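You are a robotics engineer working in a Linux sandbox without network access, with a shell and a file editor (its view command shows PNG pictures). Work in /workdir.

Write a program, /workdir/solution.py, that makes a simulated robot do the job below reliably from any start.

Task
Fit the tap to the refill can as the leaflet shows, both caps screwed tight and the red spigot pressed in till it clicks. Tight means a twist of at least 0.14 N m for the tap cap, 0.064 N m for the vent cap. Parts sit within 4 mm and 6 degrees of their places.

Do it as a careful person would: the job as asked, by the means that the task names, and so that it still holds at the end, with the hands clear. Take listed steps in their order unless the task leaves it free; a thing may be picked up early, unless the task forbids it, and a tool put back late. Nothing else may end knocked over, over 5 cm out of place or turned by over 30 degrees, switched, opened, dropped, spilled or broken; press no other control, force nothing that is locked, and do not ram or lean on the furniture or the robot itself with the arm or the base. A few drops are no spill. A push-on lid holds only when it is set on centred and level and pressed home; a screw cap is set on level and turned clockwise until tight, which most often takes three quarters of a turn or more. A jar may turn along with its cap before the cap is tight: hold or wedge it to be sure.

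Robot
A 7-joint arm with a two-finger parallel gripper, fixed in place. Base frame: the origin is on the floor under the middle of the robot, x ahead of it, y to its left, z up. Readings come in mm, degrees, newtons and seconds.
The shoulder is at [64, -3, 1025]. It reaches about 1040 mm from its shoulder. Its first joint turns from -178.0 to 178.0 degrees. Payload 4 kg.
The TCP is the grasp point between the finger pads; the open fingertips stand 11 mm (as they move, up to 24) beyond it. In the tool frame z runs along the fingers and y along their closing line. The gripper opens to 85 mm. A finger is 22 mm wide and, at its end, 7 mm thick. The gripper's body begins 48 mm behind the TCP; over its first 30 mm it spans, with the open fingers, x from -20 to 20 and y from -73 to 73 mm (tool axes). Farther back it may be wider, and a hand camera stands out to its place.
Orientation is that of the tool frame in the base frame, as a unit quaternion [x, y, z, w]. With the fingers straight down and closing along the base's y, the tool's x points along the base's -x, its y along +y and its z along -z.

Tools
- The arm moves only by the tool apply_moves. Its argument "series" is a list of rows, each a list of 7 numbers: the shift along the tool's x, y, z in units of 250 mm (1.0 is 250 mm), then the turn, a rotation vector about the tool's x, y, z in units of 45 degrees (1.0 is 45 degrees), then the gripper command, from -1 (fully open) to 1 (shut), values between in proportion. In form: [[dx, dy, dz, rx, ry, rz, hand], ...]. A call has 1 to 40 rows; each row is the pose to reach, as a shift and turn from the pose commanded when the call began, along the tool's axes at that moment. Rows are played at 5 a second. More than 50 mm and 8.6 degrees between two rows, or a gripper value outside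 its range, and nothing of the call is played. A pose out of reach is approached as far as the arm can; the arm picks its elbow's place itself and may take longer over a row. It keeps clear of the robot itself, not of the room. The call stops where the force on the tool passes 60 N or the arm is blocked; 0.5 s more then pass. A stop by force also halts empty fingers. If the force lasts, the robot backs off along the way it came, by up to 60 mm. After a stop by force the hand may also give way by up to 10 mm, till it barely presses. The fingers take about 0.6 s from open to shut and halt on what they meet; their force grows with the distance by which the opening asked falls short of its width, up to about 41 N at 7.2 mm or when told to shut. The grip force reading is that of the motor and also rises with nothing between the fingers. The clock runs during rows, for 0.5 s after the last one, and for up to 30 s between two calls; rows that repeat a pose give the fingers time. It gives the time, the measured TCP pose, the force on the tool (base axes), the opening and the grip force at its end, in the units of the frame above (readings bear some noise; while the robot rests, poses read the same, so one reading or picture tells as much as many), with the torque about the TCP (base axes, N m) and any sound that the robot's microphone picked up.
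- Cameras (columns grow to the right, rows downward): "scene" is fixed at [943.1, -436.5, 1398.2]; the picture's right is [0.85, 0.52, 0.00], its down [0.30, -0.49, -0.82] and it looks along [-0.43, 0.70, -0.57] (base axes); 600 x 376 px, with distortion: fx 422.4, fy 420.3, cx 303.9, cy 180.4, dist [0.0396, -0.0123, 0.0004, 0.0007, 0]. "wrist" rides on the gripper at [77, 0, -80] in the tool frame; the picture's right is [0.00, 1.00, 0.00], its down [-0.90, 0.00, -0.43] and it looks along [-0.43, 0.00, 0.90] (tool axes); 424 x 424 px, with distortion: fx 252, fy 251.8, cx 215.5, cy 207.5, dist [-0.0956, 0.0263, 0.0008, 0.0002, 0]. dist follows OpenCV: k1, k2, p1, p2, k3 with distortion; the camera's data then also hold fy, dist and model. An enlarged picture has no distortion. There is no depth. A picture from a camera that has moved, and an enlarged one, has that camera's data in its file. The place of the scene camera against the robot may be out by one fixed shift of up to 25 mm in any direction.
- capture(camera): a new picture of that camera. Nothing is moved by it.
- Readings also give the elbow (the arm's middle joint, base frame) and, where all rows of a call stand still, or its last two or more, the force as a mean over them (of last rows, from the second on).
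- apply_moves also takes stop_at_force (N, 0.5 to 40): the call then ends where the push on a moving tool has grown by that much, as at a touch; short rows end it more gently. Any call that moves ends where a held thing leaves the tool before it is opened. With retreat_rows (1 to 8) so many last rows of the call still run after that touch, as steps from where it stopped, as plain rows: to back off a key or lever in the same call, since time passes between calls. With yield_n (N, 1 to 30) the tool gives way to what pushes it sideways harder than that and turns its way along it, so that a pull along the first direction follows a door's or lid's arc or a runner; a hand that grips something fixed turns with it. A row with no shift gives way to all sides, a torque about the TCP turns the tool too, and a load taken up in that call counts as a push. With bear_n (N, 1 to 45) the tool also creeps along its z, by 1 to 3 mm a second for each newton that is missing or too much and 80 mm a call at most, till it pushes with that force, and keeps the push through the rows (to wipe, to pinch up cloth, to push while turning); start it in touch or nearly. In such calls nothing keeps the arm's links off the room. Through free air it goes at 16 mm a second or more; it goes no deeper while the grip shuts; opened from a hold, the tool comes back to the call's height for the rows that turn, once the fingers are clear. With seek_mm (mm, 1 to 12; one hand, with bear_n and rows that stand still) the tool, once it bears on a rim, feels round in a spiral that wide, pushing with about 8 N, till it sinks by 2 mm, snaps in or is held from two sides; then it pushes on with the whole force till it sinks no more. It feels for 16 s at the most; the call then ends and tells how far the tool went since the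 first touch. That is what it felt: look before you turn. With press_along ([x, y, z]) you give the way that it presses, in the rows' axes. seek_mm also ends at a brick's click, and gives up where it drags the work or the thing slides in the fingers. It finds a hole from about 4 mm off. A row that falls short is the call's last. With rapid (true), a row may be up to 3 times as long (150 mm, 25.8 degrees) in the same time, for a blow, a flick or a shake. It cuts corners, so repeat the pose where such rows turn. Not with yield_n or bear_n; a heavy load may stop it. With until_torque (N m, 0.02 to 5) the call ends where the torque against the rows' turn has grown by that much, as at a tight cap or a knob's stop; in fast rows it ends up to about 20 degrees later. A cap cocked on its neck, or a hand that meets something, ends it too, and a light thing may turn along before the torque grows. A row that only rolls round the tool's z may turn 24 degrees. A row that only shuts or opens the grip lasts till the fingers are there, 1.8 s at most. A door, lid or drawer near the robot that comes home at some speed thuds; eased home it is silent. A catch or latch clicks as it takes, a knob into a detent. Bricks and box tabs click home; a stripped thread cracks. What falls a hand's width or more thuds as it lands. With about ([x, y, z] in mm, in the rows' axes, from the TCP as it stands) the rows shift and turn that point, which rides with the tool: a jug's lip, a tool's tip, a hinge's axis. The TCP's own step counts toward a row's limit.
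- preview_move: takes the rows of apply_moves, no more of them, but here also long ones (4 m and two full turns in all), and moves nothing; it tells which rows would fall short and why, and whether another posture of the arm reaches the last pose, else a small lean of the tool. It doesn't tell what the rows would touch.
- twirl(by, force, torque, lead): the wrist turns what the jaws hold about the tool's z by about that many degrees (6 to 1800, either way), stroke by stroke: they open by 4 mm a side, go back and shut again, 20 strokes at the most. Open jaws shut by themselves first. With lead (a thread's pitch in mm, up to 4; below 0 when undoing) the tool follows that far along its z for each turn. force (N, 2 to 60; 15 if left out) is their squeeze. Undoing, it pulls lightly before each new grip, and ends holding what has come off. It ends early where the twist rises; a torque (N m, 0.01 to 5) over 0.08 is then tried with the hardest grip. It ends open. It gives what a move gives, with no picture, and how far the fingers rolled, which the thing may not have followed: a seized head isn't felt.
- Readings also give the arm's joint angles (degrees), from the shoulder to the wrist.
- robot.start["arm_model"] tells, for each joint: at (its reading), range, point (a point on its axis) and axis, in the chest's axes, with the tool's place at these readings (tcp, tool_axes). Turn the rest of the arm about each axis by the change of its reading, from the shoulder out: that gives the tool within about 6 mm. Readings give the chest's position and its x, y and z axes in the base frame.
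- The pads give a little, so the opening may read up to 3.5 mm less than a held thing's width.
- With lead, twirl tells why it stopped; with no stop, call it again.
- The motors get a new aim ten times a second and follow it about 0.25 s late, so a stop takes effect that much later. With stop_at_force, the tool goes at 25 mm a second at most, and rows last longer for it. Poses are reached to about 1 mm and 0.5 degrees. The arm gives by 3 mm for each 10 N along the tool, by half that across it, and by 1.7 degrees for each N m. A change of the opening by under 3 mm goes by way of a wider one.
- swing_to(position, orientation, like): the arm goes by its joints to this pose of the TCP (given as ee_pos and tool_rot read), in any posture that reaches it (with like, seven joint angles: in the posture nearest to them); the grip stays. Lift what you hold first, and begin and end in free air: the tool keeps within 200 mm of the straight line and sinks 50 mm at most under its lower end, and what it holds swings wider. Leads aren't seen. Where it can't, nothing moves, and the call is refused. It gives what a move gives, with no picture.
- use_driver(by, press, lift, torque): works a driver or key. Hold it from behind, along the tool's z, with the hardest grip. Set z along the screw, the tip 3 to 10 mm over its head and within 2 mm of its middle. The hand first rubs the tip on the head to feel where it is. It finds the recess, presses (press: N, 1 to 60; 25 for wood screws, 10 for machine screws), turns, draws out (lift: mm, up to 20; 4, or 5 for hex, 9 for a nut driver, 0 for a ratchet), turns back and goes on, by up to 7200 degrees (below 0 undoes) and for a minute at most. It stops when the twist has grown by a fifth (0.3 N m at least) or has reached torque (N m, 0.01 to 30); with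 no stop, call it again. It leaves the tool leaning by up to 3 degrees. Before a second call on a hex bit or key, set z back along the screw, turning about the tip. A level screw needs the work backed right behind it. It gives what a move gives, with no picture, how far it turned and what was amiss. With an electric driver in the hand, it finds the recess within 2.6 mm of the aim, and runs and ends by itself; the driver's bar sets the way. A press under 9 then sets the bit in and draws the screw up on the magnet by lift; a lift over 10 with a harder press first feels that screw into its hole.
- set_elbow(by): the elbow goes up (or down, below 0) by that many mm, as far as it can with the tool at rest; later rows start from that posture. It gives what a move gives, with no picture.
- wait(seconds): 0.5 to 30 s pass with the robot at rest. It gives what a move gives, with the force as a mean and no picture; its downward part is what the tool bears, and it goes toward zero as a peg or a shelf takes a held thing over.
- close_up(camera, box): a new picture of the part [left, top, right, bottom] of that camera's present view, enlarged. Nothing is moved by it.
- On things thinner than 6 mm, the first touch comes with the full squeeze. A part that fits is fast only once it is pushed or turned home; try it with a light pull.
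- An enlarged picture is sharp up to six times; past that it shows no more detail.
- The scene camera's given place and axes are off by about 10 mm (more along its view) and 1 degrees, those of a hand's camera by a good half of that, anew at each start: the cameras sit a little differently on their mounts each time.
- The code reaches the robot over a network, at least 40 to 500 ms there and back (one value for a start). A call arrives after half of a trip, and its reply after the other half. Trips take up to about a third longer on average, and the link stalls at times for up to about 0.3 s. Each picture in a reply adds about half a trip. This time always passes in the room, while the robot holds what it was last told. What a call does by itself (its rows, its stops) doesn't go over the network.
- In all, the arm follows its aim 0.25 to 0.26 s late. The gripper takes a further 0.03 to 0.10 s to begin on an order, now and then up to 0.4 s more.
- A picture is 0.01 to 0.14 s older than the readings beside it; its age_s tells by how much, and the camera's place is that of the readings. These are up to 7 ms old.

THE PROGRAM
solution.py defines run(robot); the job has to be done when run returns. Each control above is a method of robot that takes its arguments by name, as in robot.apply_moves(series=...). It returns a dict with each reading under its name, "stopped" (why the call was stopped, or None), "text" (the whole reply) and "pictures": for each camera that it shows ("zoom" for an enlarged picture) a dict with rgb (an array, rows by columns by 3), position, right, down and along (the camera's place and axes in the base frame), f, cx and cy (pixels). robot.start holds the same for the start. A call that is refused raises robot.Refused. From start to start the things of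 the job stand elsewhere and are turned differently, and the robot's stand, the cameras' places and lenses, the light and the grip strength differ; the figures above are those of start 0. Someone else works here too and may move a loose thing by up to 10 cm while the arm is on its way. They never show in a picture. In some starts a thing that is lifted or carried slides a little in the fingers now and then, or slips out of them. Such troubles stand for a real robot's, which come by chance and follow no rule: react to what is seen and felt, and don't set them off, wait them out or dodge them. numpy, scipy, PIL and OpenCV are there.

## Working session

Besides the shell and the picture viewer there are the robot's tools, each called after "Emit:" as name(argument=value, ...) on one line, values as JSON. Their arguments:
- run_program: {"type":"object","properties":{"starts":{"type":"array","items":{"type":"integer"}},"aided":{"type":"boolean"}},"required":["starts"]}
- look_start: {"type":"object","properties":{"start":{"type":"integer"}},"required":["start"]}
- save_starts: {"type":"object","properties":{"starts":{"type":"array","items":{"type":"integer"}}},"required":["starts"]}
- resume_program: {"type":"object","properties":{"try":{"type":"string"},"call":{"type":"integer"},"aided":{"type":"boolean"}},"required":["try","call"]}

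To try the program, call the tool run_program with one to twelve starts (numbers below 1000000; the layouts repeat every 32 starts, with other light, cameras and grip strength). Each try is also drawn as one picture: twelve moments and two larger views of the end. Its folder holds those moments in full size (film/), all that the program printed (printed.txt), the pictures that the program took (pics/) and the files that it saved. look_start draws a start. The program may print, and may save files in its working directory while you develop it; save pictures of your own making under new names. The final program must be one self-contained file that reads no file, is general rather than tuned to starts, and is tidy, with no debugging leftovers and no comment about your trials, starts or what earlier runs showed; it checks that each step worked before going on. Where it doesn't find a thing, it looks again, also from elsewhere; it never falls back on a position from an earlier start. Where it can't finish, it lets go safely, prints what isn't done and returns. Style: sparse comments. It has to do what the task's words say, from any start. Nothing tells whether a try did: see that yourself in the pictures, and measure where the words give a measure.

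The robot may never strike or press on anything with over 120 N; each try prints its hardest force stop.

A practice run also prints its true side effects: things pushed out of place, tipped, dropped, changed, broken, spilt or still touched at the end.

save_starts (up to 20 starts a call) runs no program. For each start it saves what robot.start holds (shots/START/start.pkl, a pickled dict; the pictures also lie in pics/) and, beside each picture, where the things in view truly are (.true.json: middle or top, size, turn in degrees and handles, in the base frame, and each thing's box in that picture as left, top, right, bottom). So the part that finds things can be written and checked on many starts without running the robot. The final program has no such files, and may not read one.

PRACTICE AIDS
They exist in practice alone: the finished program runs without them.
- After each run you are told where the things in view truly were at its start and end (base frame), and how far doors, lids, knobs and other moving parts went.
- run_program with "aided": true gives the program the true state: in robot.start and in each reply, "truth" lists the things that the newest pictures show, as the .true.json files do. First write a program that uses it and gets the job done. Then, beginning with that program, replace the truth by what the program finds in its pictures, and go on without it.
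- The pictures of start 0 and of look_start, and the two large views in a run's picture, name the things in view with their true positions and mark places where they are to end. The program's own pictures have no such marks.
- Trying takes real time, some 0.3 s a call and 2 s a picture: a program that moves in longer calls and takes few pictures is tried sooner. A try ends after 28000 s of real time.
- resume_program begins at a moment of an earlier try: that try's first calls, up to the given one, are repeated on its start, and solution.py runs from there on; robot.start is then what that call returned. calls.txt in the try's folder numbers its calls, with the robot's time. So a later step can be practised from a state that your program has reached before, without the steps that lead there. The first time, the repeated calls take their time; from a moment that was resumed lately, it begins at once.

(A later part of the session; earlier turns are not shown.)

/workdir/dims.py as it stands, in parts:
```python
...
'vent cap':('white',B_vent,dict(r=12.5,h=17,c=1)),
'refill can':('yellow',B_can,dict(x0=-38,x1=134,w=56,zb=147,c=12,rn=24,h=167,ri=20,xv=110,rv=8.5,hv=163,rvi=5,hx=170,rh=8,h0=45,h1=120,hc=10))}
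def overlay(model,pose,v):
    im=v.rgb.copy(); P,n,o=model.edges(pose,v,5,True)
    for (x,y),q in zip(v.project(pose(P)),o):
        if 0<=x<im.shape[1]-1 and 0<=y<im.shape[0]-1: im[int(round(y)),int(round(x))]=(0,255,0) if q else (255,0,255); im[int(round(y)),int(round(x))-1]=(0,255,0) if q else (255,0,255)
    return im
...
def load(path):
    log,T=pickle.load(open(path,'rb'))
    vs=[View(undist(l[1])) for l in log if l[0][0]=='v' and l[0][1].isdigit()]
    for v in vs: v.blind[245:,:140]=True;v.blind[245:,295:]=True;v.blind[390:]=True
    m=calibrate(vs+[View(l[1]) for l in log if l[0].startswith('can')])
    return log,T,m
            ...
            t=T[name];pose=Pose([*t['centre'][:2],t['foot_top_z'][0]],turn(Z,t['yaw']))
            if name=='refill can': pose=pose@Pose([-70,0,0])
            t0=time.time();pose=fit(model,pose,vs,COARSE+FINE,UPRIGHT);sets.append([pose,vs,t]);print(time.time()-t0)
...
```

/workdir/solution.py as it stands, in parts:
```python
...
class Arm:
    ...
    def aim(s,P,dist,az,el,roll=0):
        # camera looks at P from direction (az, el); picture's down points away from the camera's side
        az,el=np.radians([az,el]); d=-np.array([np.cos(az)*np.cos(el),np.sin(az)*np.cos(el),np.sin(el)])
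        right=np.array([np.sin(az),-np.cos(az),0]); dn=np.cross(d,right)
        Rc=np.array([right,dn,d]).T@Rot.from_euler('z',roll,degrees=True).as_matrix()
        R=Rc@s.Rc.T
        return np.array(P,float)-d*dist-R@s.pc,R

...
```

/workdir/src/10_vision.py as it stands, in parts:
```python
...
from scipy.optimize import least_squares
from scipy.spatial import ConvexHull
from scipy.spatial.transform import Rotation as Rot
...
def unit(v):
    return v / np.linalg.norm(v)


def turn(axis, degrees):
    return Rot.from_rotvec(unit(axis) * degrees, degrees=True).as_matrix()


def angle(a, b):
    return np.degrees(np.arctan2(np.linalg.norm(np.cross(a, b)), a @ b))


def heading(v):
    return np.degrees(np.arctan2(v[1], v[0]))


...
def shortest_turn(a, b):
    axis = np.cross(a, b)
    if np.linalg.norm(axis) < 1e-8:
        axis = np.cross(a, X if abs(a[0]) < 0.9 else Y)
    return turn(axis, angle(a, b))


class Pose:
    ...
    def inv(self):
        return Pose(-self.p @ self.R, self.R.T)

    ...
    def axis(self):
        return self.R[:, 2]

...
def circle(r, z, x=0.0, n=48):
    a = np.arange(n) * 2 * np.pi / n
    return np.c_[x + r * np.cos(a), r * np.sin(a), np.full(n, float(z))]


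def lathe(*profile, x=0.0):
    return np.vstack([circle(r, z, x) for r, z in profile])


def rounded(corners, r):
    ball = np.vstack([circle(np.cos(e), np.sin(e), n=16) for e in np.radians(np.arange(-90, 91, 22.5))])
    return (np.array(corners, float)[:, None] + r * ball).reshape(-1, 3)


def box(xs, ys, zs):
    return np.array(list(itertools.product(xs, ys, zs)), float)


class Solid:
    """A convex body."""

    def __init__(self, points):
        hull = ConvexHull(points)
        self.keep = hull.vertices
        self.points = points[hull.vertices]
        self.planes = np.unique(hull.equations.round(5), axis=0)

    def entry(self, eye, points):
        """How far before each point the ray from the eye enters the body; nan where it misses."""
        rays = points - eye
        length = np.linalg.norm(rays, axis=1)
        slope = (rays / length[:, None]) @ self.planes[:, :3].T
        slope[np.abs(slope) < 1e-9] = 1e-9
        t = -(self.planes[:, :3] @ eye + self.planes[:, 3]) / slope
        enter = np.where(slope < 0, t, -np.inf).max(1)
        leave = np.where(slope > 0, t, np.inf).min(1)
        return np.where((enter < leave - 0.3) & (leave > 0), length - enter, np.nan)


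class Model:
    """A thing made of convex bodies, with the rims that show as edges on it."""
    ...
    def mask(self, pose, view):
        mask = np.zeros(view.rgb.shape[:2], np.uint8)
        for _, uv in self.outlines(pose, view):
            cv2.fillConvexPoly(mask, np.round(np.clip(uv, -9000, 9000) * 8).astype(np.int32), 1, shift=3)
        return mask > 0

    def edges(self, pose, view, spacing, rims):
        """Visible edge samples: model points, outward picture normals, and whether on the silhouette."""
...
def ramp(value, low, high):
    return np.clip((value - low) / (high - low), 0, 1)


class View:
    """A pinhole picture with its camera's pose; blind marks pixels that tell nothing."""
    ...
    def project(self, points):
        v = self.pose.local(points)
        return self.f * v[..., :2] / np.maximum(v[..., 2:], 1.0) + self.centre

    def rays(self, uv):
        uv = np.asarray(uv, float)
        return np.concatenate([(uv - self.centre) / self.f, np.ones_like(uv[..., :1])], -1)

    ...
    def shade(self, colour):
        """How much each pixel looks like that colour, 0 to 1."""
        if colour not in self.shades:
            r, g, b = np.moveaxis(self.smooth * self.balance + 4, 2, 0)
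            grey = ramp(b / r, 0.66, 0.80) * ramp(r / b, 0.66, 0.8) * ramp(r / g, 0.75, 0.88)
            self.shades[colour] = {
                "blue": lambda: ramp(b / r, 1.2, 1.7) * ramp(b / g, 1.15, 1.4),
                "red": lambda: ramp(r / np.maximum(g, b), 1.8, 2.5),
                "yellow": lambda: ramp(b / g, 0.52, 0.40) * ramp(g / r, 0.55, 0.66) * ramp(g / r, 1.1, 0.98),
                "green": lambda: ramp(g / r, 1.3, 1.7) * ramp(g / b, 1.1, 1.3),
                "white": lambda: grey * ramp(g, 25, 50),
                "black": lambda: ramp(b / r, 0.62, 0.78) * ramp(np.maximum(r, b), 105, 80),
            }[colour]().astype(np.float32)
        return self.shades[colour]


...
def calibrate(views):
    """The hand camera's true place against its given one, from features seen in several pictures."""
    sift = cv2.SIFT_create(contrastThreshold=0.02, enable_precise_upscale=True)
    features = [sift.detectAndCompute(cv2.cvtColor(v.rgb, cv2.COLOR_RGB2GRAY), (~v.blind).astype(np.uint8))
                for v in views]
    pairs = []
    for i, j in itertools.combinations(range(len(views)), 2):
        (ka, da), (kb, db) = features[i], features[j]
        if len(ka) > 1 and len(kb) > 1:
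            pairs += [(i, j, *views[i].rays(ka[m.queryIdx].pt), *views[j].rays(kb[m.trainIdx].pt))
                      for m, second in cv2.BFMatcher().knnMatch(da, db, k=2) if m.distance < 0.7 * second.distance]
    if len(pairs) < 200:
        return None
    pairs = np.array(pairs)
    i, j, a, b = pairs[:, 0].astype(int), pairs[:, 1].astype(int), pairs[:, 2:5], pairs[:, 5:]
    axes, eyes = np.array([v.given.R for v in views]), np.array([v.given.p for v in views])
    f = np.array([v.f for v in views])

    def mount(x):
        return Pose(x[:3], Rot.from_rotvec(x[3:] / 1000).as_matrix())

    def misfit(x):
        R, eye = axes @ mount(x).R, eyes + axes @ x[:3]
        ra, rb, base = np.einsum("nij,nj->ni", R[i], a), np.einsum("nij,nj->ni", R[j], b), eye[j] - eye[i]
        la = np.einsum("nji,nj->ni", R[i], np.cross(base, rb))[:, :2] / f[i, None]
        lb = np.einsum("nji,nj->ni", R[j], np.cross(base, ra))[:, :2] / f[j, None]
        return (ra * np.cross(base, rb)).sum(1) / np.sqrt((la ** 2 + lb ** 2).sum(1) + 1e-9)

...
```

View /workdir/v/m.png

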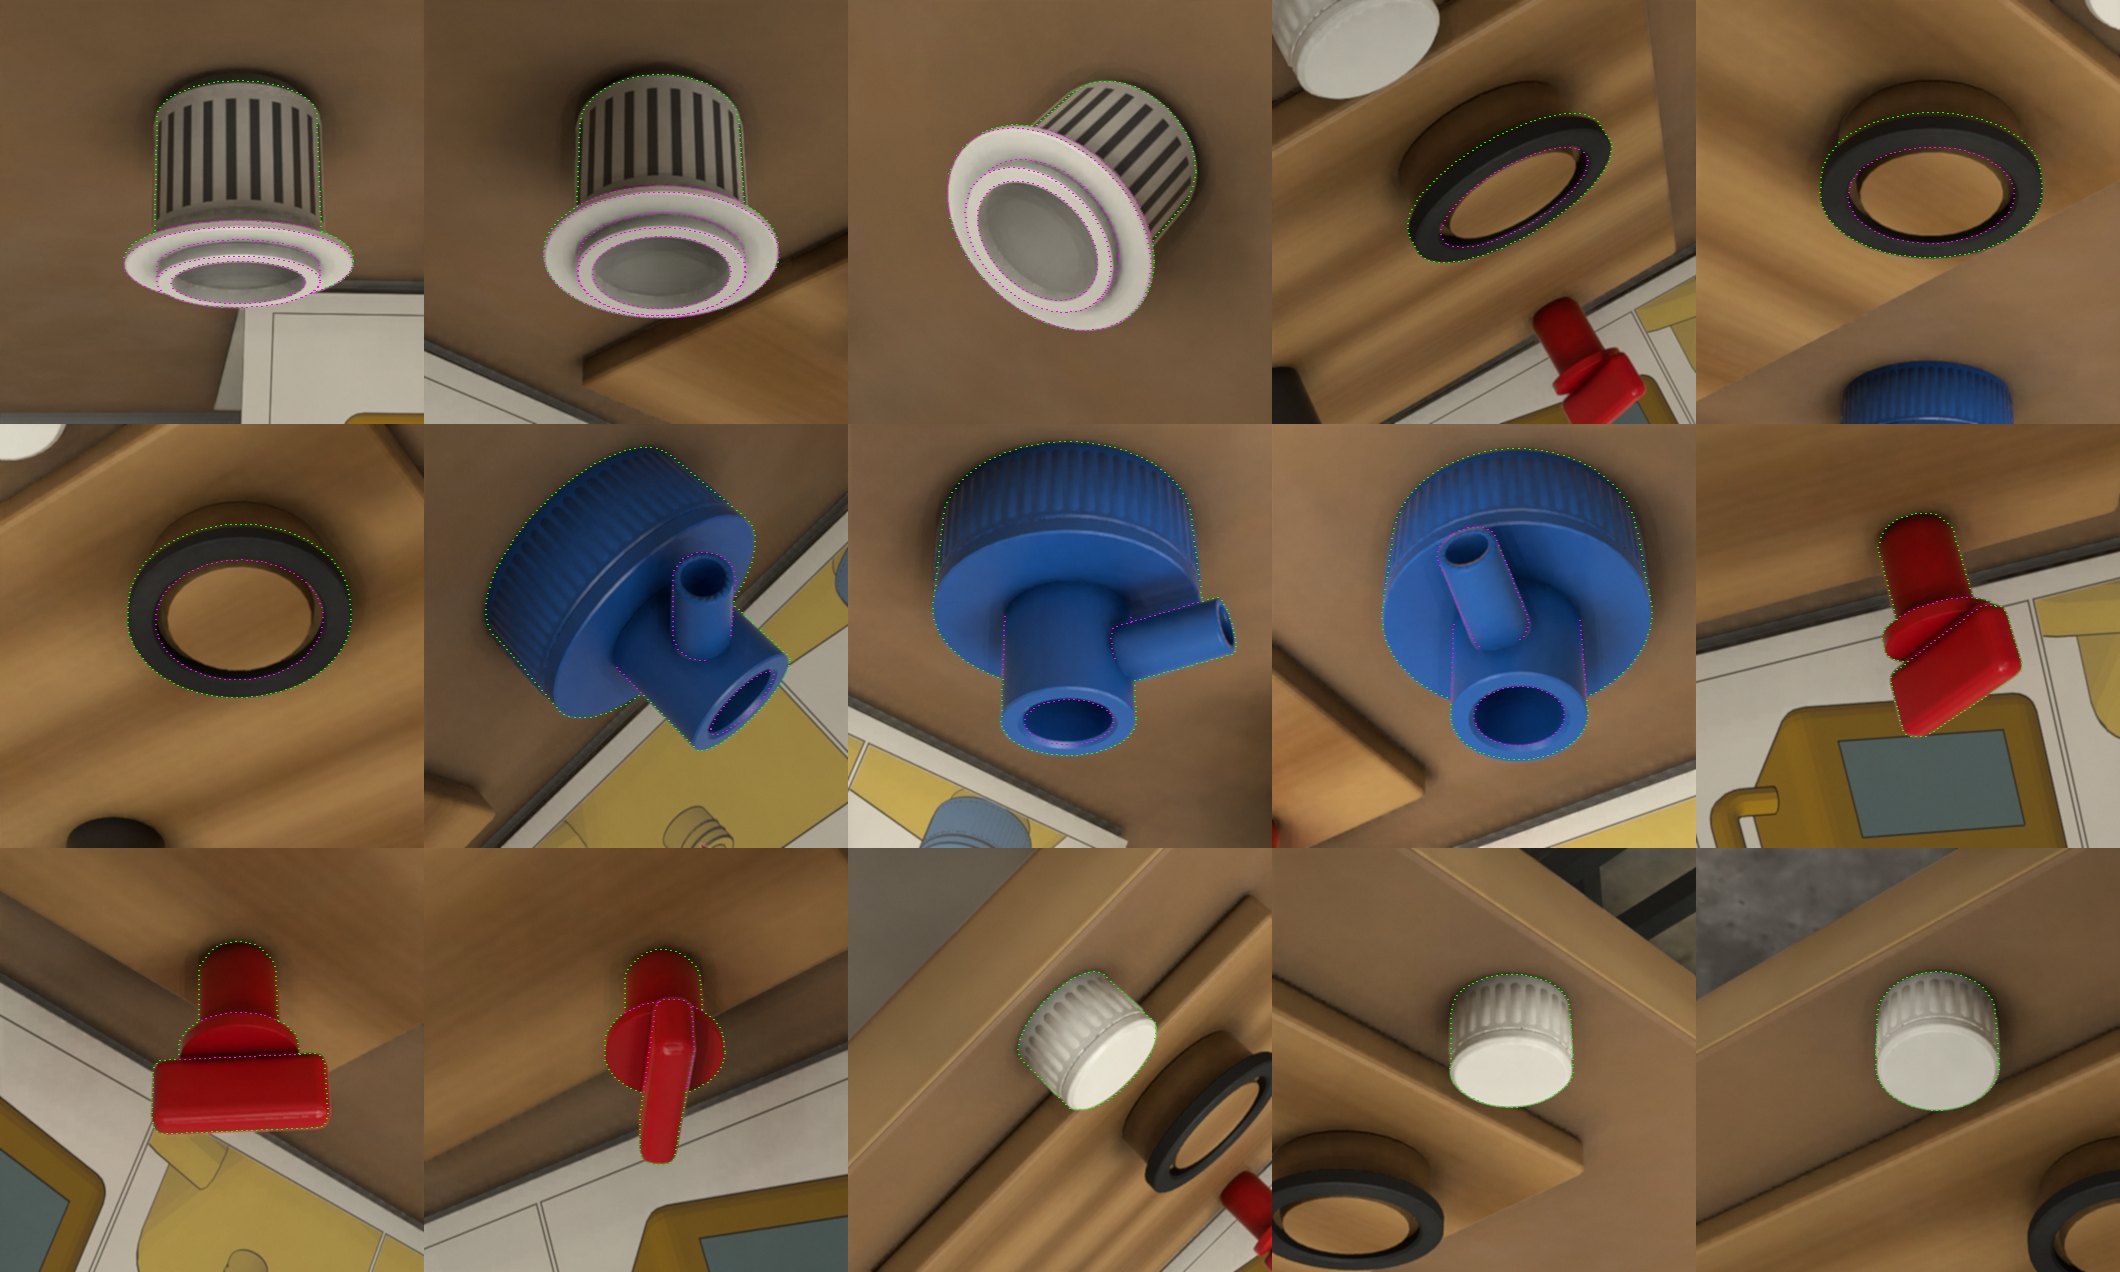

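```bash
cd /workdir; python3 dims.py 'refill can'
```

```text
CAL 1610 1357 [-2.92  2.43  5.88 -6.46 -5.63  3.35] [0.11 0.12 0.24 0.15 0.17 0.37]
CAL 3677 3263 [-2.63 -1.63 -1.62 -9.2   1.28  0.3 ] [0.09 0.09 0.24 0.11 0.14 0.19]
1.3506391048431396
0.422990083694458
refill can {'x0': -37.9, 'x1': 130.94, 'w': 57.42, 'zb': 147.08, 'c': 12.62, 'rn': 23.86, 'h': 167.0, 'ri': 20.05, 'xv': 110.07, 'rv': 8.38, 'hv': 161.49, 'rvi': 4.33, 'hx': 167.37, 'rh': 8.85, 'h0': 45.0, 'h1': 122.76, 'hc': 7.0} 0.4967831399848899
   [330.84 536.34 736.1 ] -31.9 [392.0, 498.0, 823.0] [740.0, 907.0] -32.0 free [331.02 536.69 736.05] 0.18 0.63
   [293.65 320.57 736.57] 16.9 [361.0, 342.0, 823.0] [740.0, 907.0] 17.0 free [293.35 321.   736.56] 0.3 0.78
```

View /workdir/v/m.png

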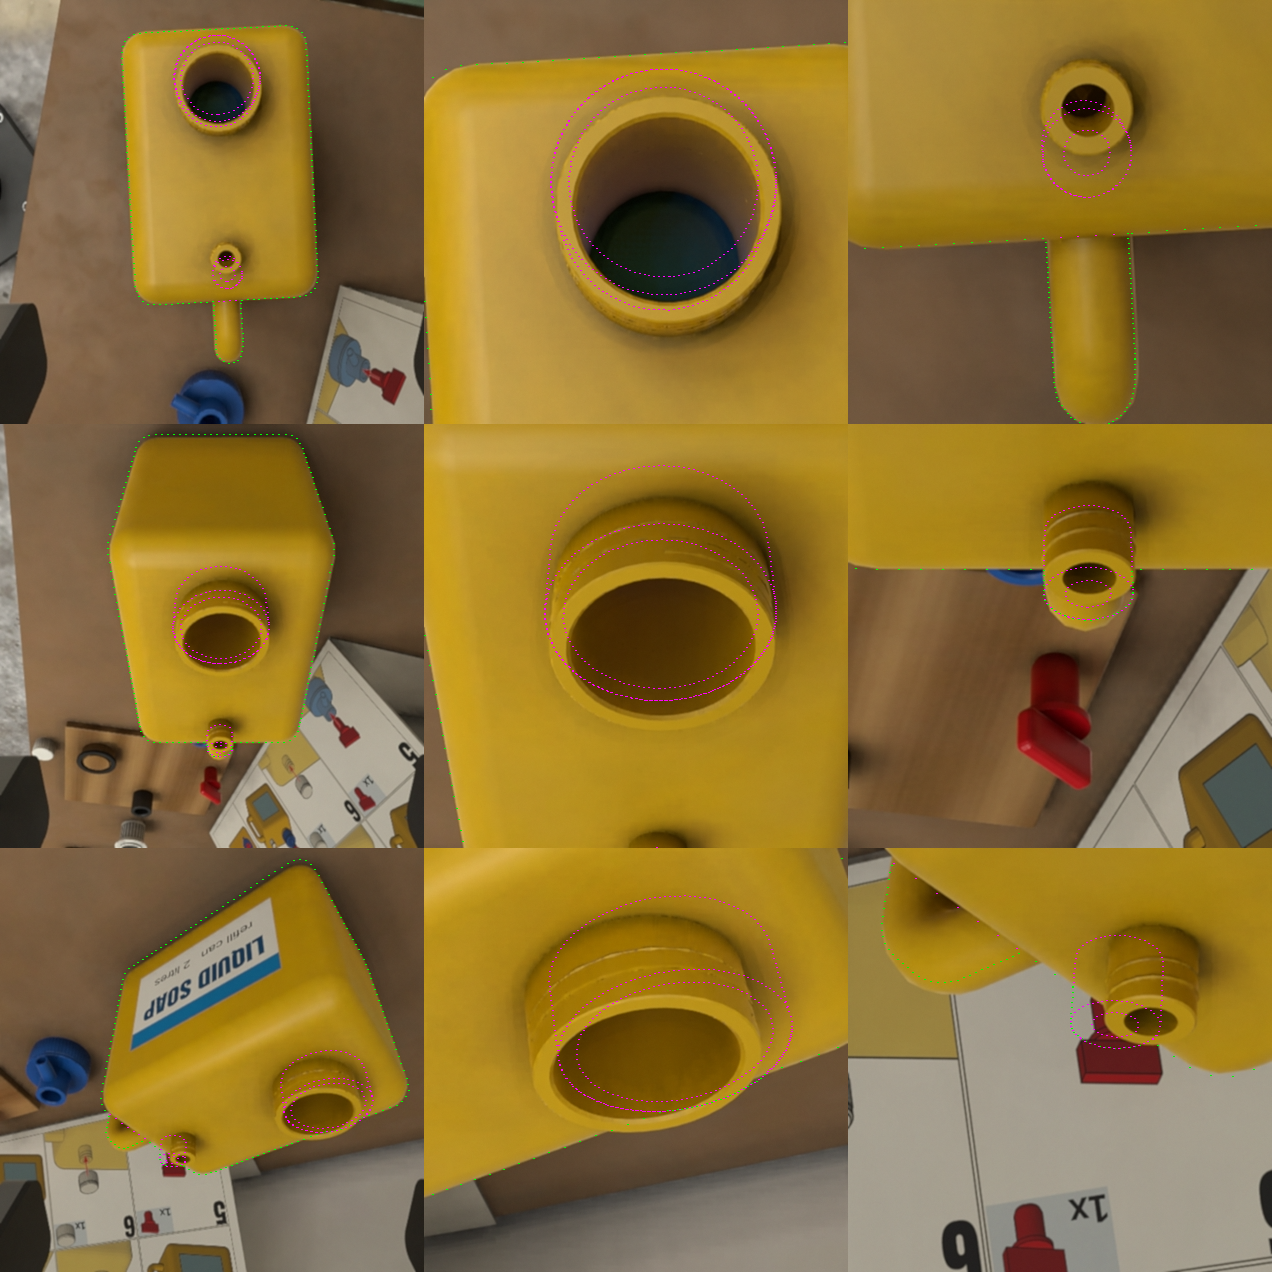

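```bash
cd /workdir; sed -i "s/dict(x0=-38,x1=134,w=56,zb=147,c=12,rn=24,h=167,ri=20,xv=110,rv=8.5,hv=163,rvi=5,hx=170,rh=8,h0=45,h1=120,hc=10)/dict(x0=-43,x1=125,w=56,zb=146,c=12,rn=23.8,h=167,ri=20,xv=96,rv=8.5,hv=163,rvi=4.5,hx=163,rh=9,h0=45,h1=122,hc=8)/; s/Pose(\[-70,0,0\])/Pose([-65,0,0])/" dims.py; python3 dims.py 'refill can'
```

```text
CAL 1610 1357 [-2.92  2.43  5.88 -6.46 -5.63  3.35] [0.11 0.12 0.24 0.15 0.17 0.37]
CAL 3677 3263 [-2.63 -1.63 -1.62 -9.2   1.28  0.3 ] [0.09 0.09 0.24 0.11 0.14 0.19]
1.1628434658050537
0.319746732711792
refill can {'x0': -44.73, 'x1': 124.69, 'w': 57.85, 'zb': 145.05, 'c': 14.55, 'rn': 23.65, 'h': 167.0, 'ri': 19.33, 'xv': 95.14, 'rv': 8.41, 'hv': 160.89, 'rvi': 4.72, 'hx': 160.71, 'rh': 8.73, 'h0': 45.0, 'h1': 124.5, 'hc': 9.67} 0.207195999831445
   [336.57 533.11 738.91] -32.1 [392.0, 498.0, 823.0] [740.0, 907.0] -32.0 free [336.69 533.24 738.92] 0.07 0.77
   [299.83 322.43 739.27] 16.7 [361.0, 342.0, 823.0] [740.0, 907.0] 17.0 free [299.86 322.77 739.22] 0.14 0.9
```

View /workdir/v/m.png

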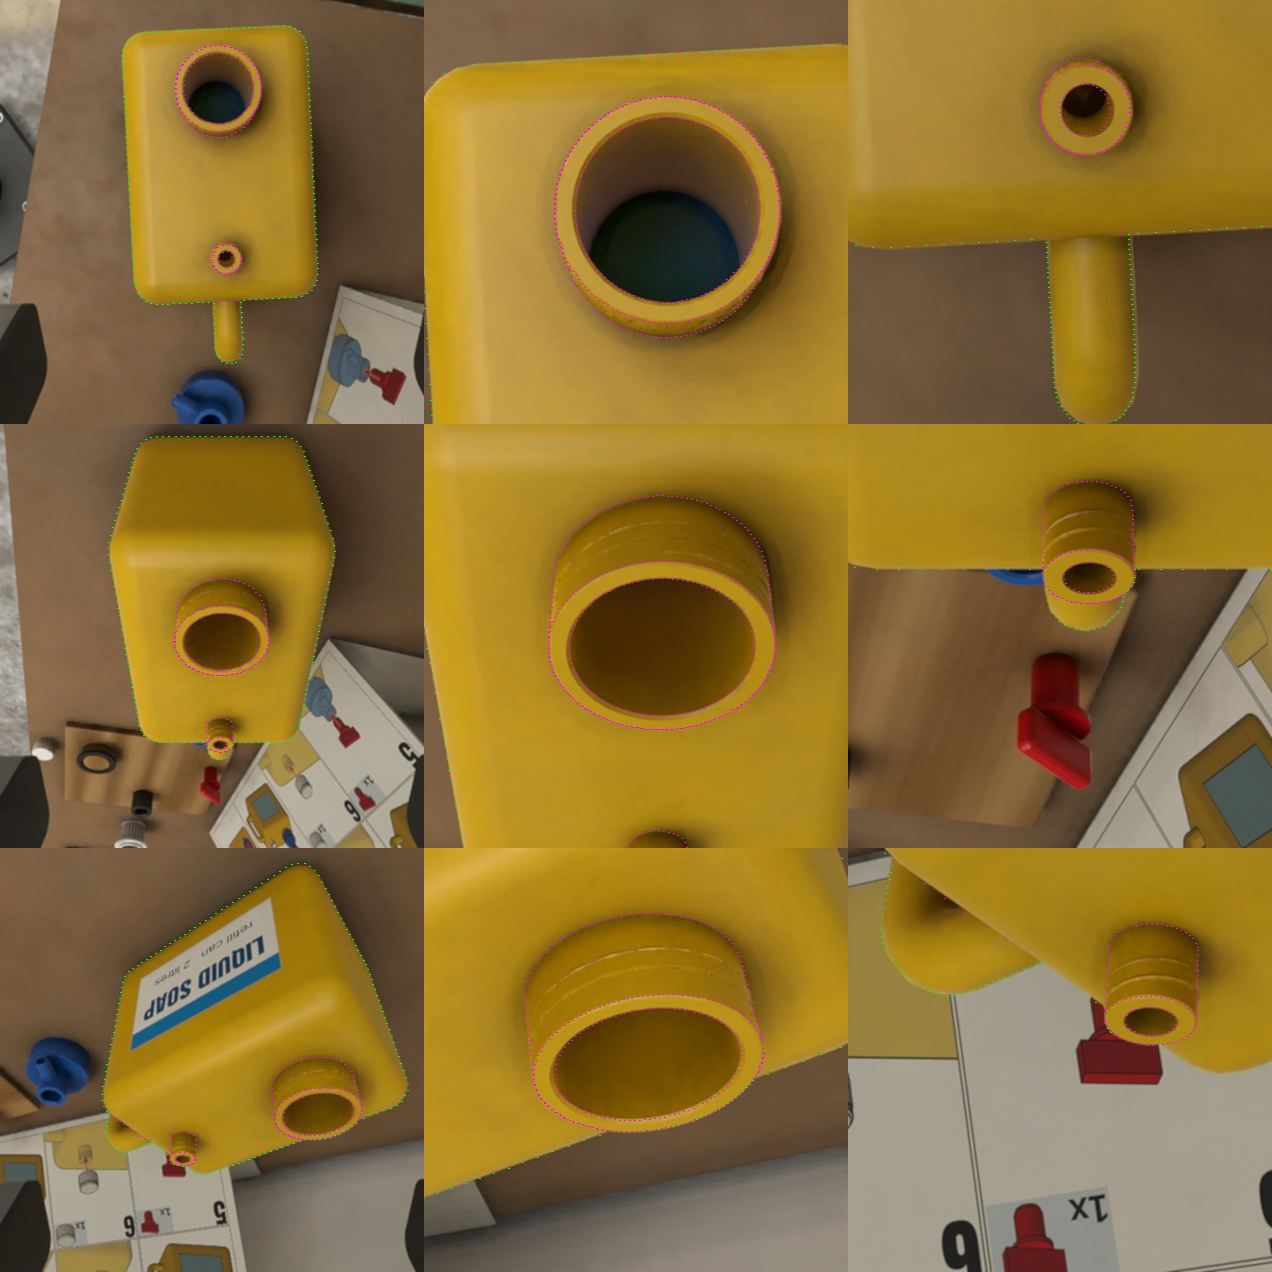

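```bash
cd /workdir
python3 - <<'E'
s=open('/workdir/src/10_vision.py').read()
s=s.replace('''class Solid:
    """A convex body."""

    def __init__(self, points):
        hull = ConvexHull(points)
        self.keep = hull.vertices
        self.points = points[hull.vertices]
        self.planes = np.unique(hull.equations.round(5), axis=0)
''','''class Solid:
    """A convex body."""
    SIDES = np.vstack([circle(1, 0, n=16), circle(0.5 ** 0.5, 0.5 ** 0.5, n=8), circle(0.5 ** 0.5, -0.5 ** 0.5, n=8), Z, -Z])

    def __init__(self, points):
        hull = ConvexHull(points)
        self.points = points[hull.vertices]
        self.planes = np.unique(hull.equations.round(5), axis=0)
        self.extent = (self.points @ self.SIDES.T).max(0)

    def gap(self, points):
        return (points @ self.SIDES.T - self.extent).max(-1)
''')
s=s.replace('''    """The hand camera's true place against its given one, from features seen in several pictures."""''','''    """From features seen in several pictures: the hand camera's place against its given one, and their points."""''')
s=s.replace('''    if len(pairs) < 200:
        return None
''','''    if len(pairs) < 200:
        return None, None
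''')
a=s.index('    def misfit(x):'); 
s=s[:a]+'''    def sights(x):
        R, eye = axes @ mount(x).R, eyes + axes @ x[:3]
        return R, eye[i], eye[j] - eye[i], np.einsum("nij,nj->ni", R[i], a), np.einsum("nij,nj->ni", R[j], b)

    def misfit(x):
        R, _, base, ra, rb = sights(x)
        la = np.einsum("nji,nj->ni", R[i], np.cross(base, rb))[:, :2] / f[i, None]
        lb = np.einsum("nji,nj->ni", R[j], np.cross(base, ra))[:, :2] / f[j, None]
        return (ra * np.cross(base, rb)).sum(1) / np.sqrt((la ** 2 + lb ** 2).sum(1) + 1e-9)

    x = np.zeros(6)
    for width in (3, 1, 0.3):
        result = least_squares(misfit, x, loss="cauchy", f_scale=width)
        x = result.x
    good = np.abs(misfit(x)) < 1
    note("CAL", len(good), good.sum(), x.round(2), (np.sqrt(np.diag(np.linalg.inv(result.jac.T @ result.jac))) * misfit(x)[good].std()).round(2))  # DEV
    if good.sum() < 150:
        return None, None
    _, eye, base, ra, rb = sights(x)
    across = np.cross(ra, rb)
    depth = (np.cross(base, rb) * across).sum(1) / ((across ** 2).sum(1) + 1e-9)
    good &= (depth > 0) & (np.linalg.norm(across, axis=1) > 0.15)
    return mount(x), (eye + ra * depth[:, None])[good]
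'''
s=s.replace('''                "white": lambda''','''                "wood": lambda: ramp(b / r, 0.76, 0.68) * ramp(g / r, 0.92, 0.86) * ramp(g / r, 0.5, 0.58),
                "white": lambda''')
open('/workdir/src/10_vision.py','w').write(s)
E
cat > src/20_models.py <<'E'


# ---------------------------------------------------------------- the things, in mm, each standing on its origin

class Part(Model):
    """A part to be fitted.

    The pads close on its axis at height `pinch`, across `width`, reaching down to `lowest`; `spins` are the
    directions of the closing line that suit it, and `period` is the turn after which it looks the same.
    """

    def __init__(self, name, colour, bodies, rims, seat, width, pinch, lowest, spins=range(0, 360, 15), period=0):
        super().__init__(colour, bodies, rims)
        self.name, self.seat, self.spins, self.period = name, Pose(seat), spins, period
        self.width, self.pinch, self.lowest = width, pinch, lowest
        self.height = self.points[:, 2].max()


VENT_X, CAN_TOP, NECK_TOP, VENT_TOP = 95.0, 145.0, 167.0, 161.0

# The can's origin is under its big neck, x runs to its handle, and the label faces -y.
CAN = Model("yellow",
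            [rounded(box((-30.2, 110.2), (-43.2, 43.2), (14.5, CAN_TOP - 14.5)), 14.5),
             lathe((23.6, CAN_TOP), (23.6, NECK_TOP)),
             lathe((8.4, CAN_TOP), (8.4, VENT_TOP), x=VENT_X),
             rounded([(125, 0, 45), (151, 0, 45), (160.7, 0, 55), (160.7, 0, 115), (151, 0, 124.5), (125, 0, 124.5)], 8.7)],
            [circle(23.6, NECK_TOP), circle(19.4, NECK_TOP), circle(8.4, VENT_TOP, VENT_X), circle(4.7, VENT_TOP, VENT_X)])

STRAINER = Part("strainer", "white",
                [lathe((13, 0), (17.5, 4), (17.5, 36.2)), lathe((23.4, 36.2), (23.4, 37.7)), lathe((16.6, 37.7), (16.6, 41))],
                [circle(23.4, 37.7), circle(16.6, 41), circle(13.7, 41)],
                seat=(0, 0, NECK_TOP - 36.2), width=46.8, pinch=37, lowest=32.5)
RING = Part("sealing ring", "black", [lathe((23.2, 0), (23.2, 4))], [circle(17.4, 4)],
            seat=(0, 0, NECK_TOP + 1.5), width=46.4, pinch=3.5, lowest=-0.5)
CAP = Part("tap cap", "blue",
           [lathe((28, 0), (28, 24)), lathe((13.4, 24), (13.4, 50)),
            lathe((5.7, 12.5), (5.7, 34)) @ turn(X, 90).T + 37.4 * Z],
           [circle(8.8, 50)],
           seat=(0, 0, 150), width=56, pinch=15, lowest=5,
           spins=[s + d for s in (0, 180) for d in range(-45, 46, 15)], period=360)
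SPIGOT = Part("spigot", "red",
              [lathe((6.7, 0), (8.3, 2.8), (8.3, 23.3)), lathe((12.4, 23.3), (12.4, 26)),
               rounded(box((-15.3, 15.3), (-1.4, 1.4), (28.6, 39.8)), 2.2)],
              [], seat=(0, 0, 150 + 50 - 23.3), width=7.2, pinch=36, lowest=27.5, spins=(90, 270), period=180)
VENT = Part("vent cap", "white", [lathe((12.5, 0), (12.5, 15.4), (11, 17))], [],
            seat=(VENT_X, 0, 146), width=25, pinch=11, lowest=3)
PARTS = (STRAINER, RING, CAP, SPIGOT, VENT)

BOARD_TOP = 10.0
BOARD = Model("wood", [box((-85, 85), (-100, 100), (0, BOARD_TOP))])
E
cat > src/30_arm.py <<'E'


# ---------------------------------------------------------------- the arm

def tip(width):
    """How far the fingertips stand beyond the TCP at that opening."""
    return np.sqrt(57.15 ** 2 - (width / 2 - 5.85) ** 2) - 32.85


def finger_bodies(width):
    """Each finger's pad and the links behind it, in the tool frame."""
    end, half, out = tip(width), width / 2, 62 + width / 8
    for side in (1, -1):
        yield np.vstack([box((-11, 11), (half, half + 7.5), [end]), box((-11, 11), (half, half + 14), [end - 38])]) * [1, side, 1]
        yield np.vstack([box((-19, 19), (half, half + 22), [end - 38]), box((-20, 20), (0, out), (-48, -80))]) * [1, side, 1]


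def hand_points(width):
    """Points over the hand's surface, in the tool frame."""
    def grid(xs, ys, zs, step):
        return box(*(np.linspace(a, b, int(np.ceil((b - a) / step)) + 1) for a, b in (xs, ys, zs)))

    end, half, out = tip(width), width / 2, 62 + width / 8
    finger = np.vstack([box((-11, 0, 11), (half, half + 7.5), [end]),
                        box((-11, 11), (half + 1, half + 10), [end - 12]),
                        box((-11, 11), (half + 1, half + 14), [end - 25]),
                        box((-19, 0, 19), (half + 2, half + 22), [end - 40]),
                        box((-16, 0, 16), [(half + 22 + out) / 2], [(end - 40 - 48) / 2]),
                        box((-20, 0, 20), (12, 30, 48, out), [-48]), box((-20, 0, 20), [out], (-64, -80))])
    return np.vstack([finger, finger * [1, -1, 1],
                      grid((60, 98), (-16, 16), (-98, -62), 19), grid((-58, -38), (-16, 16), (-115, -75), 21),
                      grid((50, 78), (-52, 52), (-160, -128), 35), circle(38, -80, n=10),
                      *(circle(47, z, n=10) for z in (-120, -170, -220, -270)), circle(60, -320, n=10)])


class Room:
    """What the hand has to keep clear of."""

    def __init__(self):
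        self.table = None
        self.things = {}
        self.clutter = None

    def gap(self, points, without=(), table=True):
        """The least distance of each set of points (the last two axes) from the room."""
        flat = points.reshape(-1, 3)
        gap = np.full(len(flat), 100.0)
        if table and self.table is not None:
            gap = np.minimum(gap, flat[:, 2] - self.table)
        for model, pose in self.things.items():
            if model not in without:
                near = np.flatnonzero(np.linalg.norm(flat - pose.p, axis=1) < np.linalg.norm(model.points, axis=1).max() + 45)
                local = pose.local(flat[near])
                for solid in model.solids:
                    gap[near] = np.minimum(gap[near], solid.gap(local))
        if self.clutter is not None:
            gap = np.minimum(gap, self.clutter.query(flat, distance_upper_bound=45)[0] - 4)
        return gap.reshape(points.shape[:-1]).min(-1)


class Arm:
    """Moves the tool through absolute poses, with the elbow kept up."""

    def __init__(self, robot, room):
        self.robot, self.room = robot, room
        start, model = robot.start, robot.start["arm_model"]
        points = np.array(model["point"])
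        self.shoulder = np.array(start["chest position"]) + [points[0, 0], points[0, 1], points[1, 2]]
        self.upper, self.fore, self.hand = (np.linalg.norm(a - b) for a, b in (
            (points[3], points[1]), (points[5], points[3]), (model["tcp"], points[5])))
        self.stretch = self.upper + self.fore - 13
        self.command = -1.0
        self.load = None
        self.read(start)
        self.aim = self.pose

    def read(self, reply):
        self.reply = reply
        self.pose = Pose(reply["ee_pos"], Rot.from_quat(reply["tool_rot"]).as_matrix())
        self.width = reply["gripper_width"]
        self.joints = np.array(reply["joint angles"])
        self.force = np.array(reply.get("mean force", reply["ft_force"]))
        self.stopped = reply.get("stopped")
        trace(self)  # DEV

    def wrist(self, p, z):
        """For the elbow up: the wrist's distance from the shoulder, the forearm's direction, the sixth joint's axis."""
        w = p - self.hand * z - self.shoulder
        d = np.linalg.norm(w, axis=-1)
        bearing = np.arctan2(w[..., 1], w[..., 0])
        pitch = np.arcsin(w[..., 2] / d) - np.arccos(np.clip((self.fore ** 2 + d ** 2 - self.upper ** 2) / (2 * self.fore * d), -1, 1))
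        forearm = np.stack([np.cos(bearing) * np.cos(pitch), np.sin(bearing) * np.cos(pitch), np.sin(pitch)], -1)
        hinge = np.cross(forearm, z)
        return d, forearm, hinge / (np.linalg.norm(hinge, axis=-1, keepdims=True) + 1e-9)

    def roll(self, pose):
        """The last joint's angle at that pose."""
        hinge, y = self.wrist(pose.p, pose.axis)[2], -pose.R[:, 1]
        return np.degrees(np.arctan2(np.cross(y, hinge) @ pose.axis, hinge @ y))

    def rolled(self, p, z, roll):
        y = -turn(-z, roll) @ self.wrist(p, z)[2]
        return Pose(p, np.array([np.cross(y, z), y, z]).T)

    def reaches(self, pose, roll_limit=160):
        d, forearm, hinge = self.wrist(pose.p, pose.axis)
        return (330 < d < self.stretch and 15 < angle(forearm, pose.axis) < 112
                and np.cross(forearm, hinge)[2] > -0.3 and abs(self.roll(pose)) < roll_limit)

    def points(self, width=None):
        points = hand_points(self.width if width is None else width)
        if self.load:
            part, held = self.load
            points = np.vstack([points, held(part.points[::8])])
        return points

    def play(self, poses, about=None, **options):
        """Plays poses as rows; tells whether they ran to their end."""
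        for first in range(0, len(poses), 40):
            chunk = poses[first:first + 40]
            steps = [self.aim.inv() @ pose for pose in chunk]
            rows = [[*(s.p / 250), *(Rot.from_matrix(s.R).as_rotvec(degrees=True) / 45), self.command] for s in steps]
            self.read(self.robot.apply_moves(series=np.array(rows).tolist(), **options))
            if self.stopped or "bear_n" in options or np.linalg.norm(self.pose.p - chunk[-1].p) > 14:
                self.aim = self.pose
                return not self.stopped and "bear_n" in options
            self.aim = chunk[-1]
        return True

    def line(self, goal, step=30.0, swing=7.0, **options):
        shift = goal.p - self.aim.p
        twist = Rot.from_matrix(goal.R @ self.aim.R.T).as_rotvec(degrees=True)
        n = int(max(1, np.ceil(np.linalg.norm(shift) / step), np.ceil(np.linalg.norm(twist) / swing)))
        return self.play([Pose(self.aim.p + shift * t, Rot.from_rotvec(twist * t, degrees=True).as_matrix() @ self.aim.R)
                          for t in np.arange(1, n + 1) / n], **options)

    def settle(self, goal, within=0.25):
        """Goes to a pose nearby and takes out what the arm falls short of it."""
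        self.line(goal, step=15, swing=4)
        for _ in range(4):
            miss = goal.p - self.pose.p
            if np.linalg.norm(miss) < within or np.linalg.norm(miss) > 5:
                break
            self.line(Pose(self.aim.p + miss, goal.R @ self.pose.R.T @ self.aim.R))

    def grip(self, width):
        self.command = float(np.clip(1 - width / 42.5, -1, 1))
        self.play([self.aim] * 3)

    def rest(self, seconds=0.5):
        self.read(self.robot.wait(seconds=seconds))

    def route(self, goal, level):
        """Poses up to that height of the TCP, round the shoulder and down to the goal."""
        def state(pose):
            w = pose.p - self.hand * pose.axis - self.shoulder
            return np.r_[np.hypot(w[0], w[1]), heading(w), w[2], pose.axis, self.roll(pose)]

        def raised(s):
            s = s.copy()
            s[2] = min(max(s[2], level - self.shoulder[2] - self.hand * s[5]), max(s[2], 500))
            return s

        def pose_of(s):
            radius = min(s[0], np.sqrt((self.stretch + 3) ** 2 - s[2] ** 2))
            z = unit(s[3:6])
            return self.rolled(self.shoulder + turn(Z, s[1]) @ [radius, 0, s[2]] + self.hand * z, z, s[6])

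        a, b = state(self.aim), state(goal)
        if abs(a[6] - self.joints[6]) > 180:
            a[6] += 360 * np.sign(self.joints[6])
        poses = [self.aim]
        for start, end in itertools.pairwise([a, raised(a), raised(b), b]):
            for n in range(1, 120):
                leg = [pose_of(start + (end - start) * t) for t in np.arange(1, n + 1) / n] if n % 2 or n < 6 else None
                if leg and all(np.linalg.norm(q.p - p.p) < 40 and np.trace(q.R @ p.R.T) > 1 + 2 * np.cos(np.radians(8))
                               for p, q in itertools.pairwise(poses[-1:] + leg)):
                    break
            if np.abs(end - start).max() > 1e-6:
                poses += leg
        return poses[1:] + [goal]

    def travel(self, goal):
        """Goes to the goal by the lowest way that is clear."""
        points = self.points()
        ends = self.room.gap(np.array([self.aim(points), goal(points)]))
        low, best = min(self.aim.p[2], goal.p[2]), None
        for level in low + np.arange(0, 400, 45):
            poses = self.route(goal, level)
            want = np.minimum(28, np.min([gap - 2 + 0.25 * np.linalg.norm([q.p - end.p for q in poses], axis=1)
                                          for gap, end in zip(ends, (self.aim, goal))], axis=0))
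            spare = (self.room.gap(np.array([q(points) for q in poses])) - want).min()
            if best is None or spare > best[0] + 1:
                best = spare, poses
            if spare >= 0:
                break
        note("travel", len(best[1]), round(best[0], 1), goal.p, round(self.roll(goal)))  # DEV
        done = self.play(best[1])
        if abs(self.joints[2]) > 12:
            self.raise_elbow()
        return done

    def raise_elbow(self):
        self.read(self.robot.set_elbow(by=250))
        self.aim = self.pose
E
cat > src/05_dev.py <<'E'
import pickle as _pickle, sys as _sys, time as _time, numpy as _np
_np.set_printoptions(precision=2,suppress=True,linewidth=220)
_LOG=[]; _OUT=open('notes.txt','w'); _T=[0.0]; _TR=open('trace.txt','w')
def note(*a):
    print(f'[{_T[0]:.0f}]',*a,file=_OUT,flush=True)
def trace(arm):
    r=arm.reply; _T[0]=r['time']
    extra={k:v for k,v in r.items() if k not in('time','ee_pos','tool_rot','ft_force','ft_torque','gripper_width','gripper_force','joint angles','stopped','text','pictures','elbow','chest position','chest axes','truth','arm_model',"joints allow a turn about the tool's z of",'mean force','stops so far')}
    who=[];f=_sys._getframe(2)
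    while f and len(who)<3: who.append(f.f_code.co_name);f=f.f_back
    print(r['time'],'<'.join(who),'p',r['ee_pos'],'yaw %.1f lean %.1f'%(heading(-arm.pose.R[:,0]),180-arm.pose.tilt),'F',r.get('mean force',r['ft_force']),'T',r['ft_torque'],'w',r['gripper_width'],r['gripper_force'],'q',[round(q) for q in r['joint angles']],r['stopped'] or '',extra or '',file=_TR,flush=True)
    if r['stopped'] or extra: note('!!',who,r['stopped'],extra)
def keep(name,view):
    _LOG.append([name,view,[],_T[0]])
def mark(views,model,pose):
    for l in _LOG[-12:]:
        if any(l[1] is v for v in views): l[2].append((model,pose))
def dump():
    out=[]
    for name,v,marks,t in _LOG:
        dots=[v.project(p(m.edges(p,v,5,True)[0])) for m,p in marks]
        out.append(dict(name=name,t=t,rgb=v.rgb,f=v.f,centre=v.centre,pose=(v.pose.p,v.pose.R),given=(v.given.p,v.given.R),blind=_np.packbits(v.blind),dots=dots,balance=v.balance,marks=[(getattr(m,'name','can'),p.p,p.R) for m,p in marks]))
    _pickle.dump(out,open('views.pkl','wb'))
E
cat > build.sh <<'E'
#!/bin/bash
cd /workdir; cat src/05_dev.py src/[1-8]*.py ${1:-src/90_run.py} > solution.py; python3 -m py_compile solution.py
E
chmod +x build.sh; sed -i 's/from scipy.spatial import ConvexHull$/from scipy.spatial import ConvexHull, cKDTree/' src/10_vision.py
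cat > vm.py <<'E'
# vm.py RUN regex [cols] [size] [t0 t1]: montage of kept views with fitted outlines -> v/m.png
import pickle,sys,re,glob,numpy as np
from PIL import Image,ImageDraw
nc=int(sys.argv[3]) if len(sys.argv)>3 else 5; S=int(sys.argv[4]) if len(sys.argv)>4 else 300
t0,t1=(float(sys.argv[5]),float(sys.argv[6])) if len(sys.argv)>5 else (0,1e9)
sel=[]
for r in sys.argv[1].split(','):
    log=pickle.load(open(glob.glob(f'/workdir/runs/{int(r):03d}_*/views.pkl')[0],'rb'))
    sel+=[(r,i,l) for i,l in enumerate(log) if re.search(sys.argv[2],l['name']) and t0<=l['t']<=t1]
M=Image.new('RGB',(S*nc,S*((len(sel)+nc-1)//nc)))
for j,(r,i,l) in enumerate(sel):
    rgb=l['rgb'].copy();H,W=rgb.shape[:2];b=np.unpackbits(l['blind'])[:H*W].reshape(H,W)>0
    rgb[b]=rgb[b]*0.8+[0,25,40]
    k=S/W;im=Image.fromarray(rgb).resize((S,int(H*k)),Image.LANCZOS);d=ImageDraw.Draw(im)
    for dots in l['dots'][-2:]:
        for x,y in dots: d.point(((x+.5)*k,(y+.5)*k),fill=(0,255,0))
    d.text((3,3),f"{r}:{i} {l['name']} t{l['t']:.0f}",fill=(255,0,255));M.paste(im,((j%nc)*S,(j//nc)*S))
M.save('/workdir/v/m.png')
E
cat > off.py <<'E'
# offline helper: exec this, then views(run)
import os,glob,pickle
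os.chdir('/tmp')
for f in sorted(glob.glob('/workdir/src/[0-8]*.py')): exec(open(f).read())
os.chdir('/workdir')
note=print
def views(run,pat=''):
    import re
    out=[]
    for i,l in enumerate(pickle.load(open(glob.glob(f'/workdir/runs/{int(run):03d}_*/views.pkl')[0],'rb'))):
        if not re.search(pat,l['name']): continue
        p,R=l['given'];v=View(dict(rgb=l['rgb'],f=l['f'],cx=l['centre'][0]+.5,cy=l['centre'][1]+.5,position=p,right=R[:,0],down=R[:,1],along=R[:,2]))
        v.pose=Pose(*l['pose']);H,W=l['rgb'].shape[:2];v.blind=np.unpackbits(l['blind'])[:H*W].reshape(H,W)>0;v.balance=l['balance'];v.name=l['name'];v.marks=l['marks'];v.i=i;v.t=l['t']
        out.append(v)
    return out
def truth(start):
    import json
    d={}
    for c in ('scene','wrist'):
        for t in json.load(open(f'/workdir/shots/{start%32}/pics/000_{c}.true.json'))['things']: d[t['name']]=t
    return d
def montage(ims,nc,name='/workdir/v/m.png'):
    from PIL import Image
    H=max(i.shape[0] for i in ims);W=max(i.shape[1] for i in ims);M=Image.new('RGB',(W*nc,H*((len(ims)+nc-1)//nc)))
    for j,i in enumerate(ims): M.paste(Image.fromarray(i if i.dtype==np.uint8 else (np.clip(i,0,1)*255).astype(np.uint8)),((j%nc)*W,(j//nc)*H))
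    M.save(name)
E
```

```text
(no output)
```

```bash
cd /workdir; cat > src/40_eyes.py <<'E'


# ---------------------------------------------------------------- looking

def grown(mask, pixels):
    return cv2.distanceTransform((~mask).astype(np.uint8), cv2.DIST_L2, 3) <= pixels


def largest_blob(view, colour):
    """The middle and area of the largest patch of that colour, and whether all of it is in view."""
    count, labels, stats, middles = cv2.connectedComponentsWithStats((view.shade(colour) > 0.5).astype(np.uint8))
    if count < 2:
        return None, 0, False
    k = 1 + stats[1:, cv2.CC_STAT_AREA].argmax()
    rim = grown(labels == k, 3)
    whole = not (rim & view.blind).any() and not rim[[0, -1]].any() and not rim[:, [0, -1]].any()
    return middles[k], stats[k, cv2.CC_STAT_AREA], whole


def guess_can(views):
    """Roughly where the can is, from the size of the largest yellow patch."""
    best = None
    for view in views:
        middle, area, _ = largest_blob(view, "yellow")
        size = np.sqrt(area) / view.f
        if size > 0.07 and (best is None or size > best[0]):
            best = size, view.pose(view.rays(middle) * 165 / size)
    return best and best[1]


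class Eyes:
    """The hand camera."""
    SIGHT = unit(np.array([0, -0.28, 1]))

    def __init__(self, robot, arm, room):
        self.robot, self.arm, self.room = robot, arm, room
        self.lens = robot.start["pictures"]["wrist"]
        self.given = arm.pose.inv() @ View(self.lens).given
        self.mount = Pose()
        self.balance = np.ones(3, np.float32)

    def snap(self, point=None, radius=None, at_load=False):
        """A picture of the whole view, or an enlarged one of a ball round a point."""
        rows, columns = self.lens["rgb"].shape[:2]
        corner, side = np.zeros(2), min(rows, columns)
        if point is not None:
            v = (self.arm.pose @ self.given @ self.mount).local(point)
            xy, depth = v[:2] / max(v[2], 20), max(v[2], 20)
            xy = xy * (1 + self.lens["dist"][0] * min(xy @ xy, 1))
            side = np.clip(2 * radius * self.lens["f"] / depth, 70, side)
            corner = np.clip(xy * self.lens["f"] + [self.lens["cx"], self.lens["cy"]] - side / 2, 0, [columns - side, rows - side])
        reply = self.robot.close_up(camera="wrist", box=[int(c) for c in (*corner, *(corner + side))])
        view = View(reply["pictures"]["zoom"], self.mount)
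        view.balance, view.tool = self.balance, view.given @ self.given.inv()
        hand = Model("black", [*finger_bodies(self.arm.width), circle(40, -75)[:, None].repeat(2, 1).reshape(-1, 3) + np.tile([[0, 0, 0], [0, 0, 8]], (48, 1))])
        margin = 1.3 if self.mount.p.any() else 9
        view.blind = grown(hand.mask(view.tool, view), margin * view.f / 110)
        if self.arm.load and not at_load:
            part, held = self.arm.load
            view.blind |= grown(part.mask(view.tool @ held, view), 4 * view.f / 110)
        keep(_sys._getframe(1).f_code.co_name + "<" + _sys._getframe(2).f_code.co_name, view)  # DEV
        return view

    def viewpoint(self, point, distance, elevations, unlike=(), subject=None):
        """A nearby, clear pose of the tool that looks at the point, from another side than before."""
        arm, options = self.arm, []
        camera = (self.given @ self.mount).inv()
        for bearing, elevation in itertools.product(range(0, 360, 20), elevations):
            back = turn(Z, bearing) @ turn(Y, -elevation) @ X
            apart = min([angle(back, v.pose.p - point) for v in unlike], default=90)
            for spin in range(0, 360, 30):
                tool = Pose(point + back * distance, turn(back, spin) @ shortest_turn(self.SIGHT, -back)) @ camera
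                if arm.reaches(tool, 150):
                    cost = (abs(arm.roll(tool) - arm.joints[6]) / 150 + np.linalg.norm(tool.p - arm.pose.p) / 400
                            + max(0, 42 - apart) / 5 + angle(tool.axis, -Z) / 60)
                    options.append((cost, len(options), tool, back))
        points = arm.points()
        for _, _, tool, back in sorted(options):
            sight = point + back * np.arange(45, distance, 15)[:, None]
            if self.room.gap(tool(points)) > 30 and self.room.gap(sight, [subject], table=False) > 18:
                return tool
        return None

    def look(self, point, radius, count, distance=240, elevations=(55, 65, 75), subject=None, before=()):
        """Enlarged pictures of a place from several sides."""
        views = []
        for _ in range(count):
            for far, angles in ((distance, elevations), (distance + 70, range(35, 90, 10))):
                tool = self.viewpoint(point, far, angles, [*before, *views], subject)
                if tool:
                    self.arm.travel(tool)
                    views.append(self.snap(point, radius))
                    break
        return views

    def overview(self, bearing, radius, lean, roll, lower=0):
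        """A wide picture from high up, at that bearing from the robot."""
        arm, out = self.arm, turn(Z, bearing)
        tool = arm.rolled(arm.shoulder + out @ [radius, 0, 130 - lower], out @ unit(np.array([*lean, -1.0])), roll)
        arm.travel(tool)
        return self.snap()
E
cat > e3.py <<'E'

def run(robot):
    room=Room(); arm=Arm(robot,room); eyes=Eyes(robot,arm,room)
    try:
        g=guess_can([View(robot.start['pictures']['scene'])]); note('guess',g)
        b=heading(g-arm.shoulder)
        views=[]
        plan=[(-55,520,(0.1,0),-80,0),(-35,470,(0.35,0.35),-60,50),(-15,520,(0.1,0),-10,0),(5,480,(0.2,-0.4),40,40),(30,500,(0.05,0),90,0),(0,430,(0.55,0),130,60),(-30,540,(0,-0.1),100,20)]
        for db,r,lean,roll,lower in plan:
            views.append(eyes.overview(b+db,r,lean,roll,lower))
        m,pts=calibrate(views)
        note(m.p)
    finally: dump()
E
./build.sh e3.py
```

```text
(no output)
```

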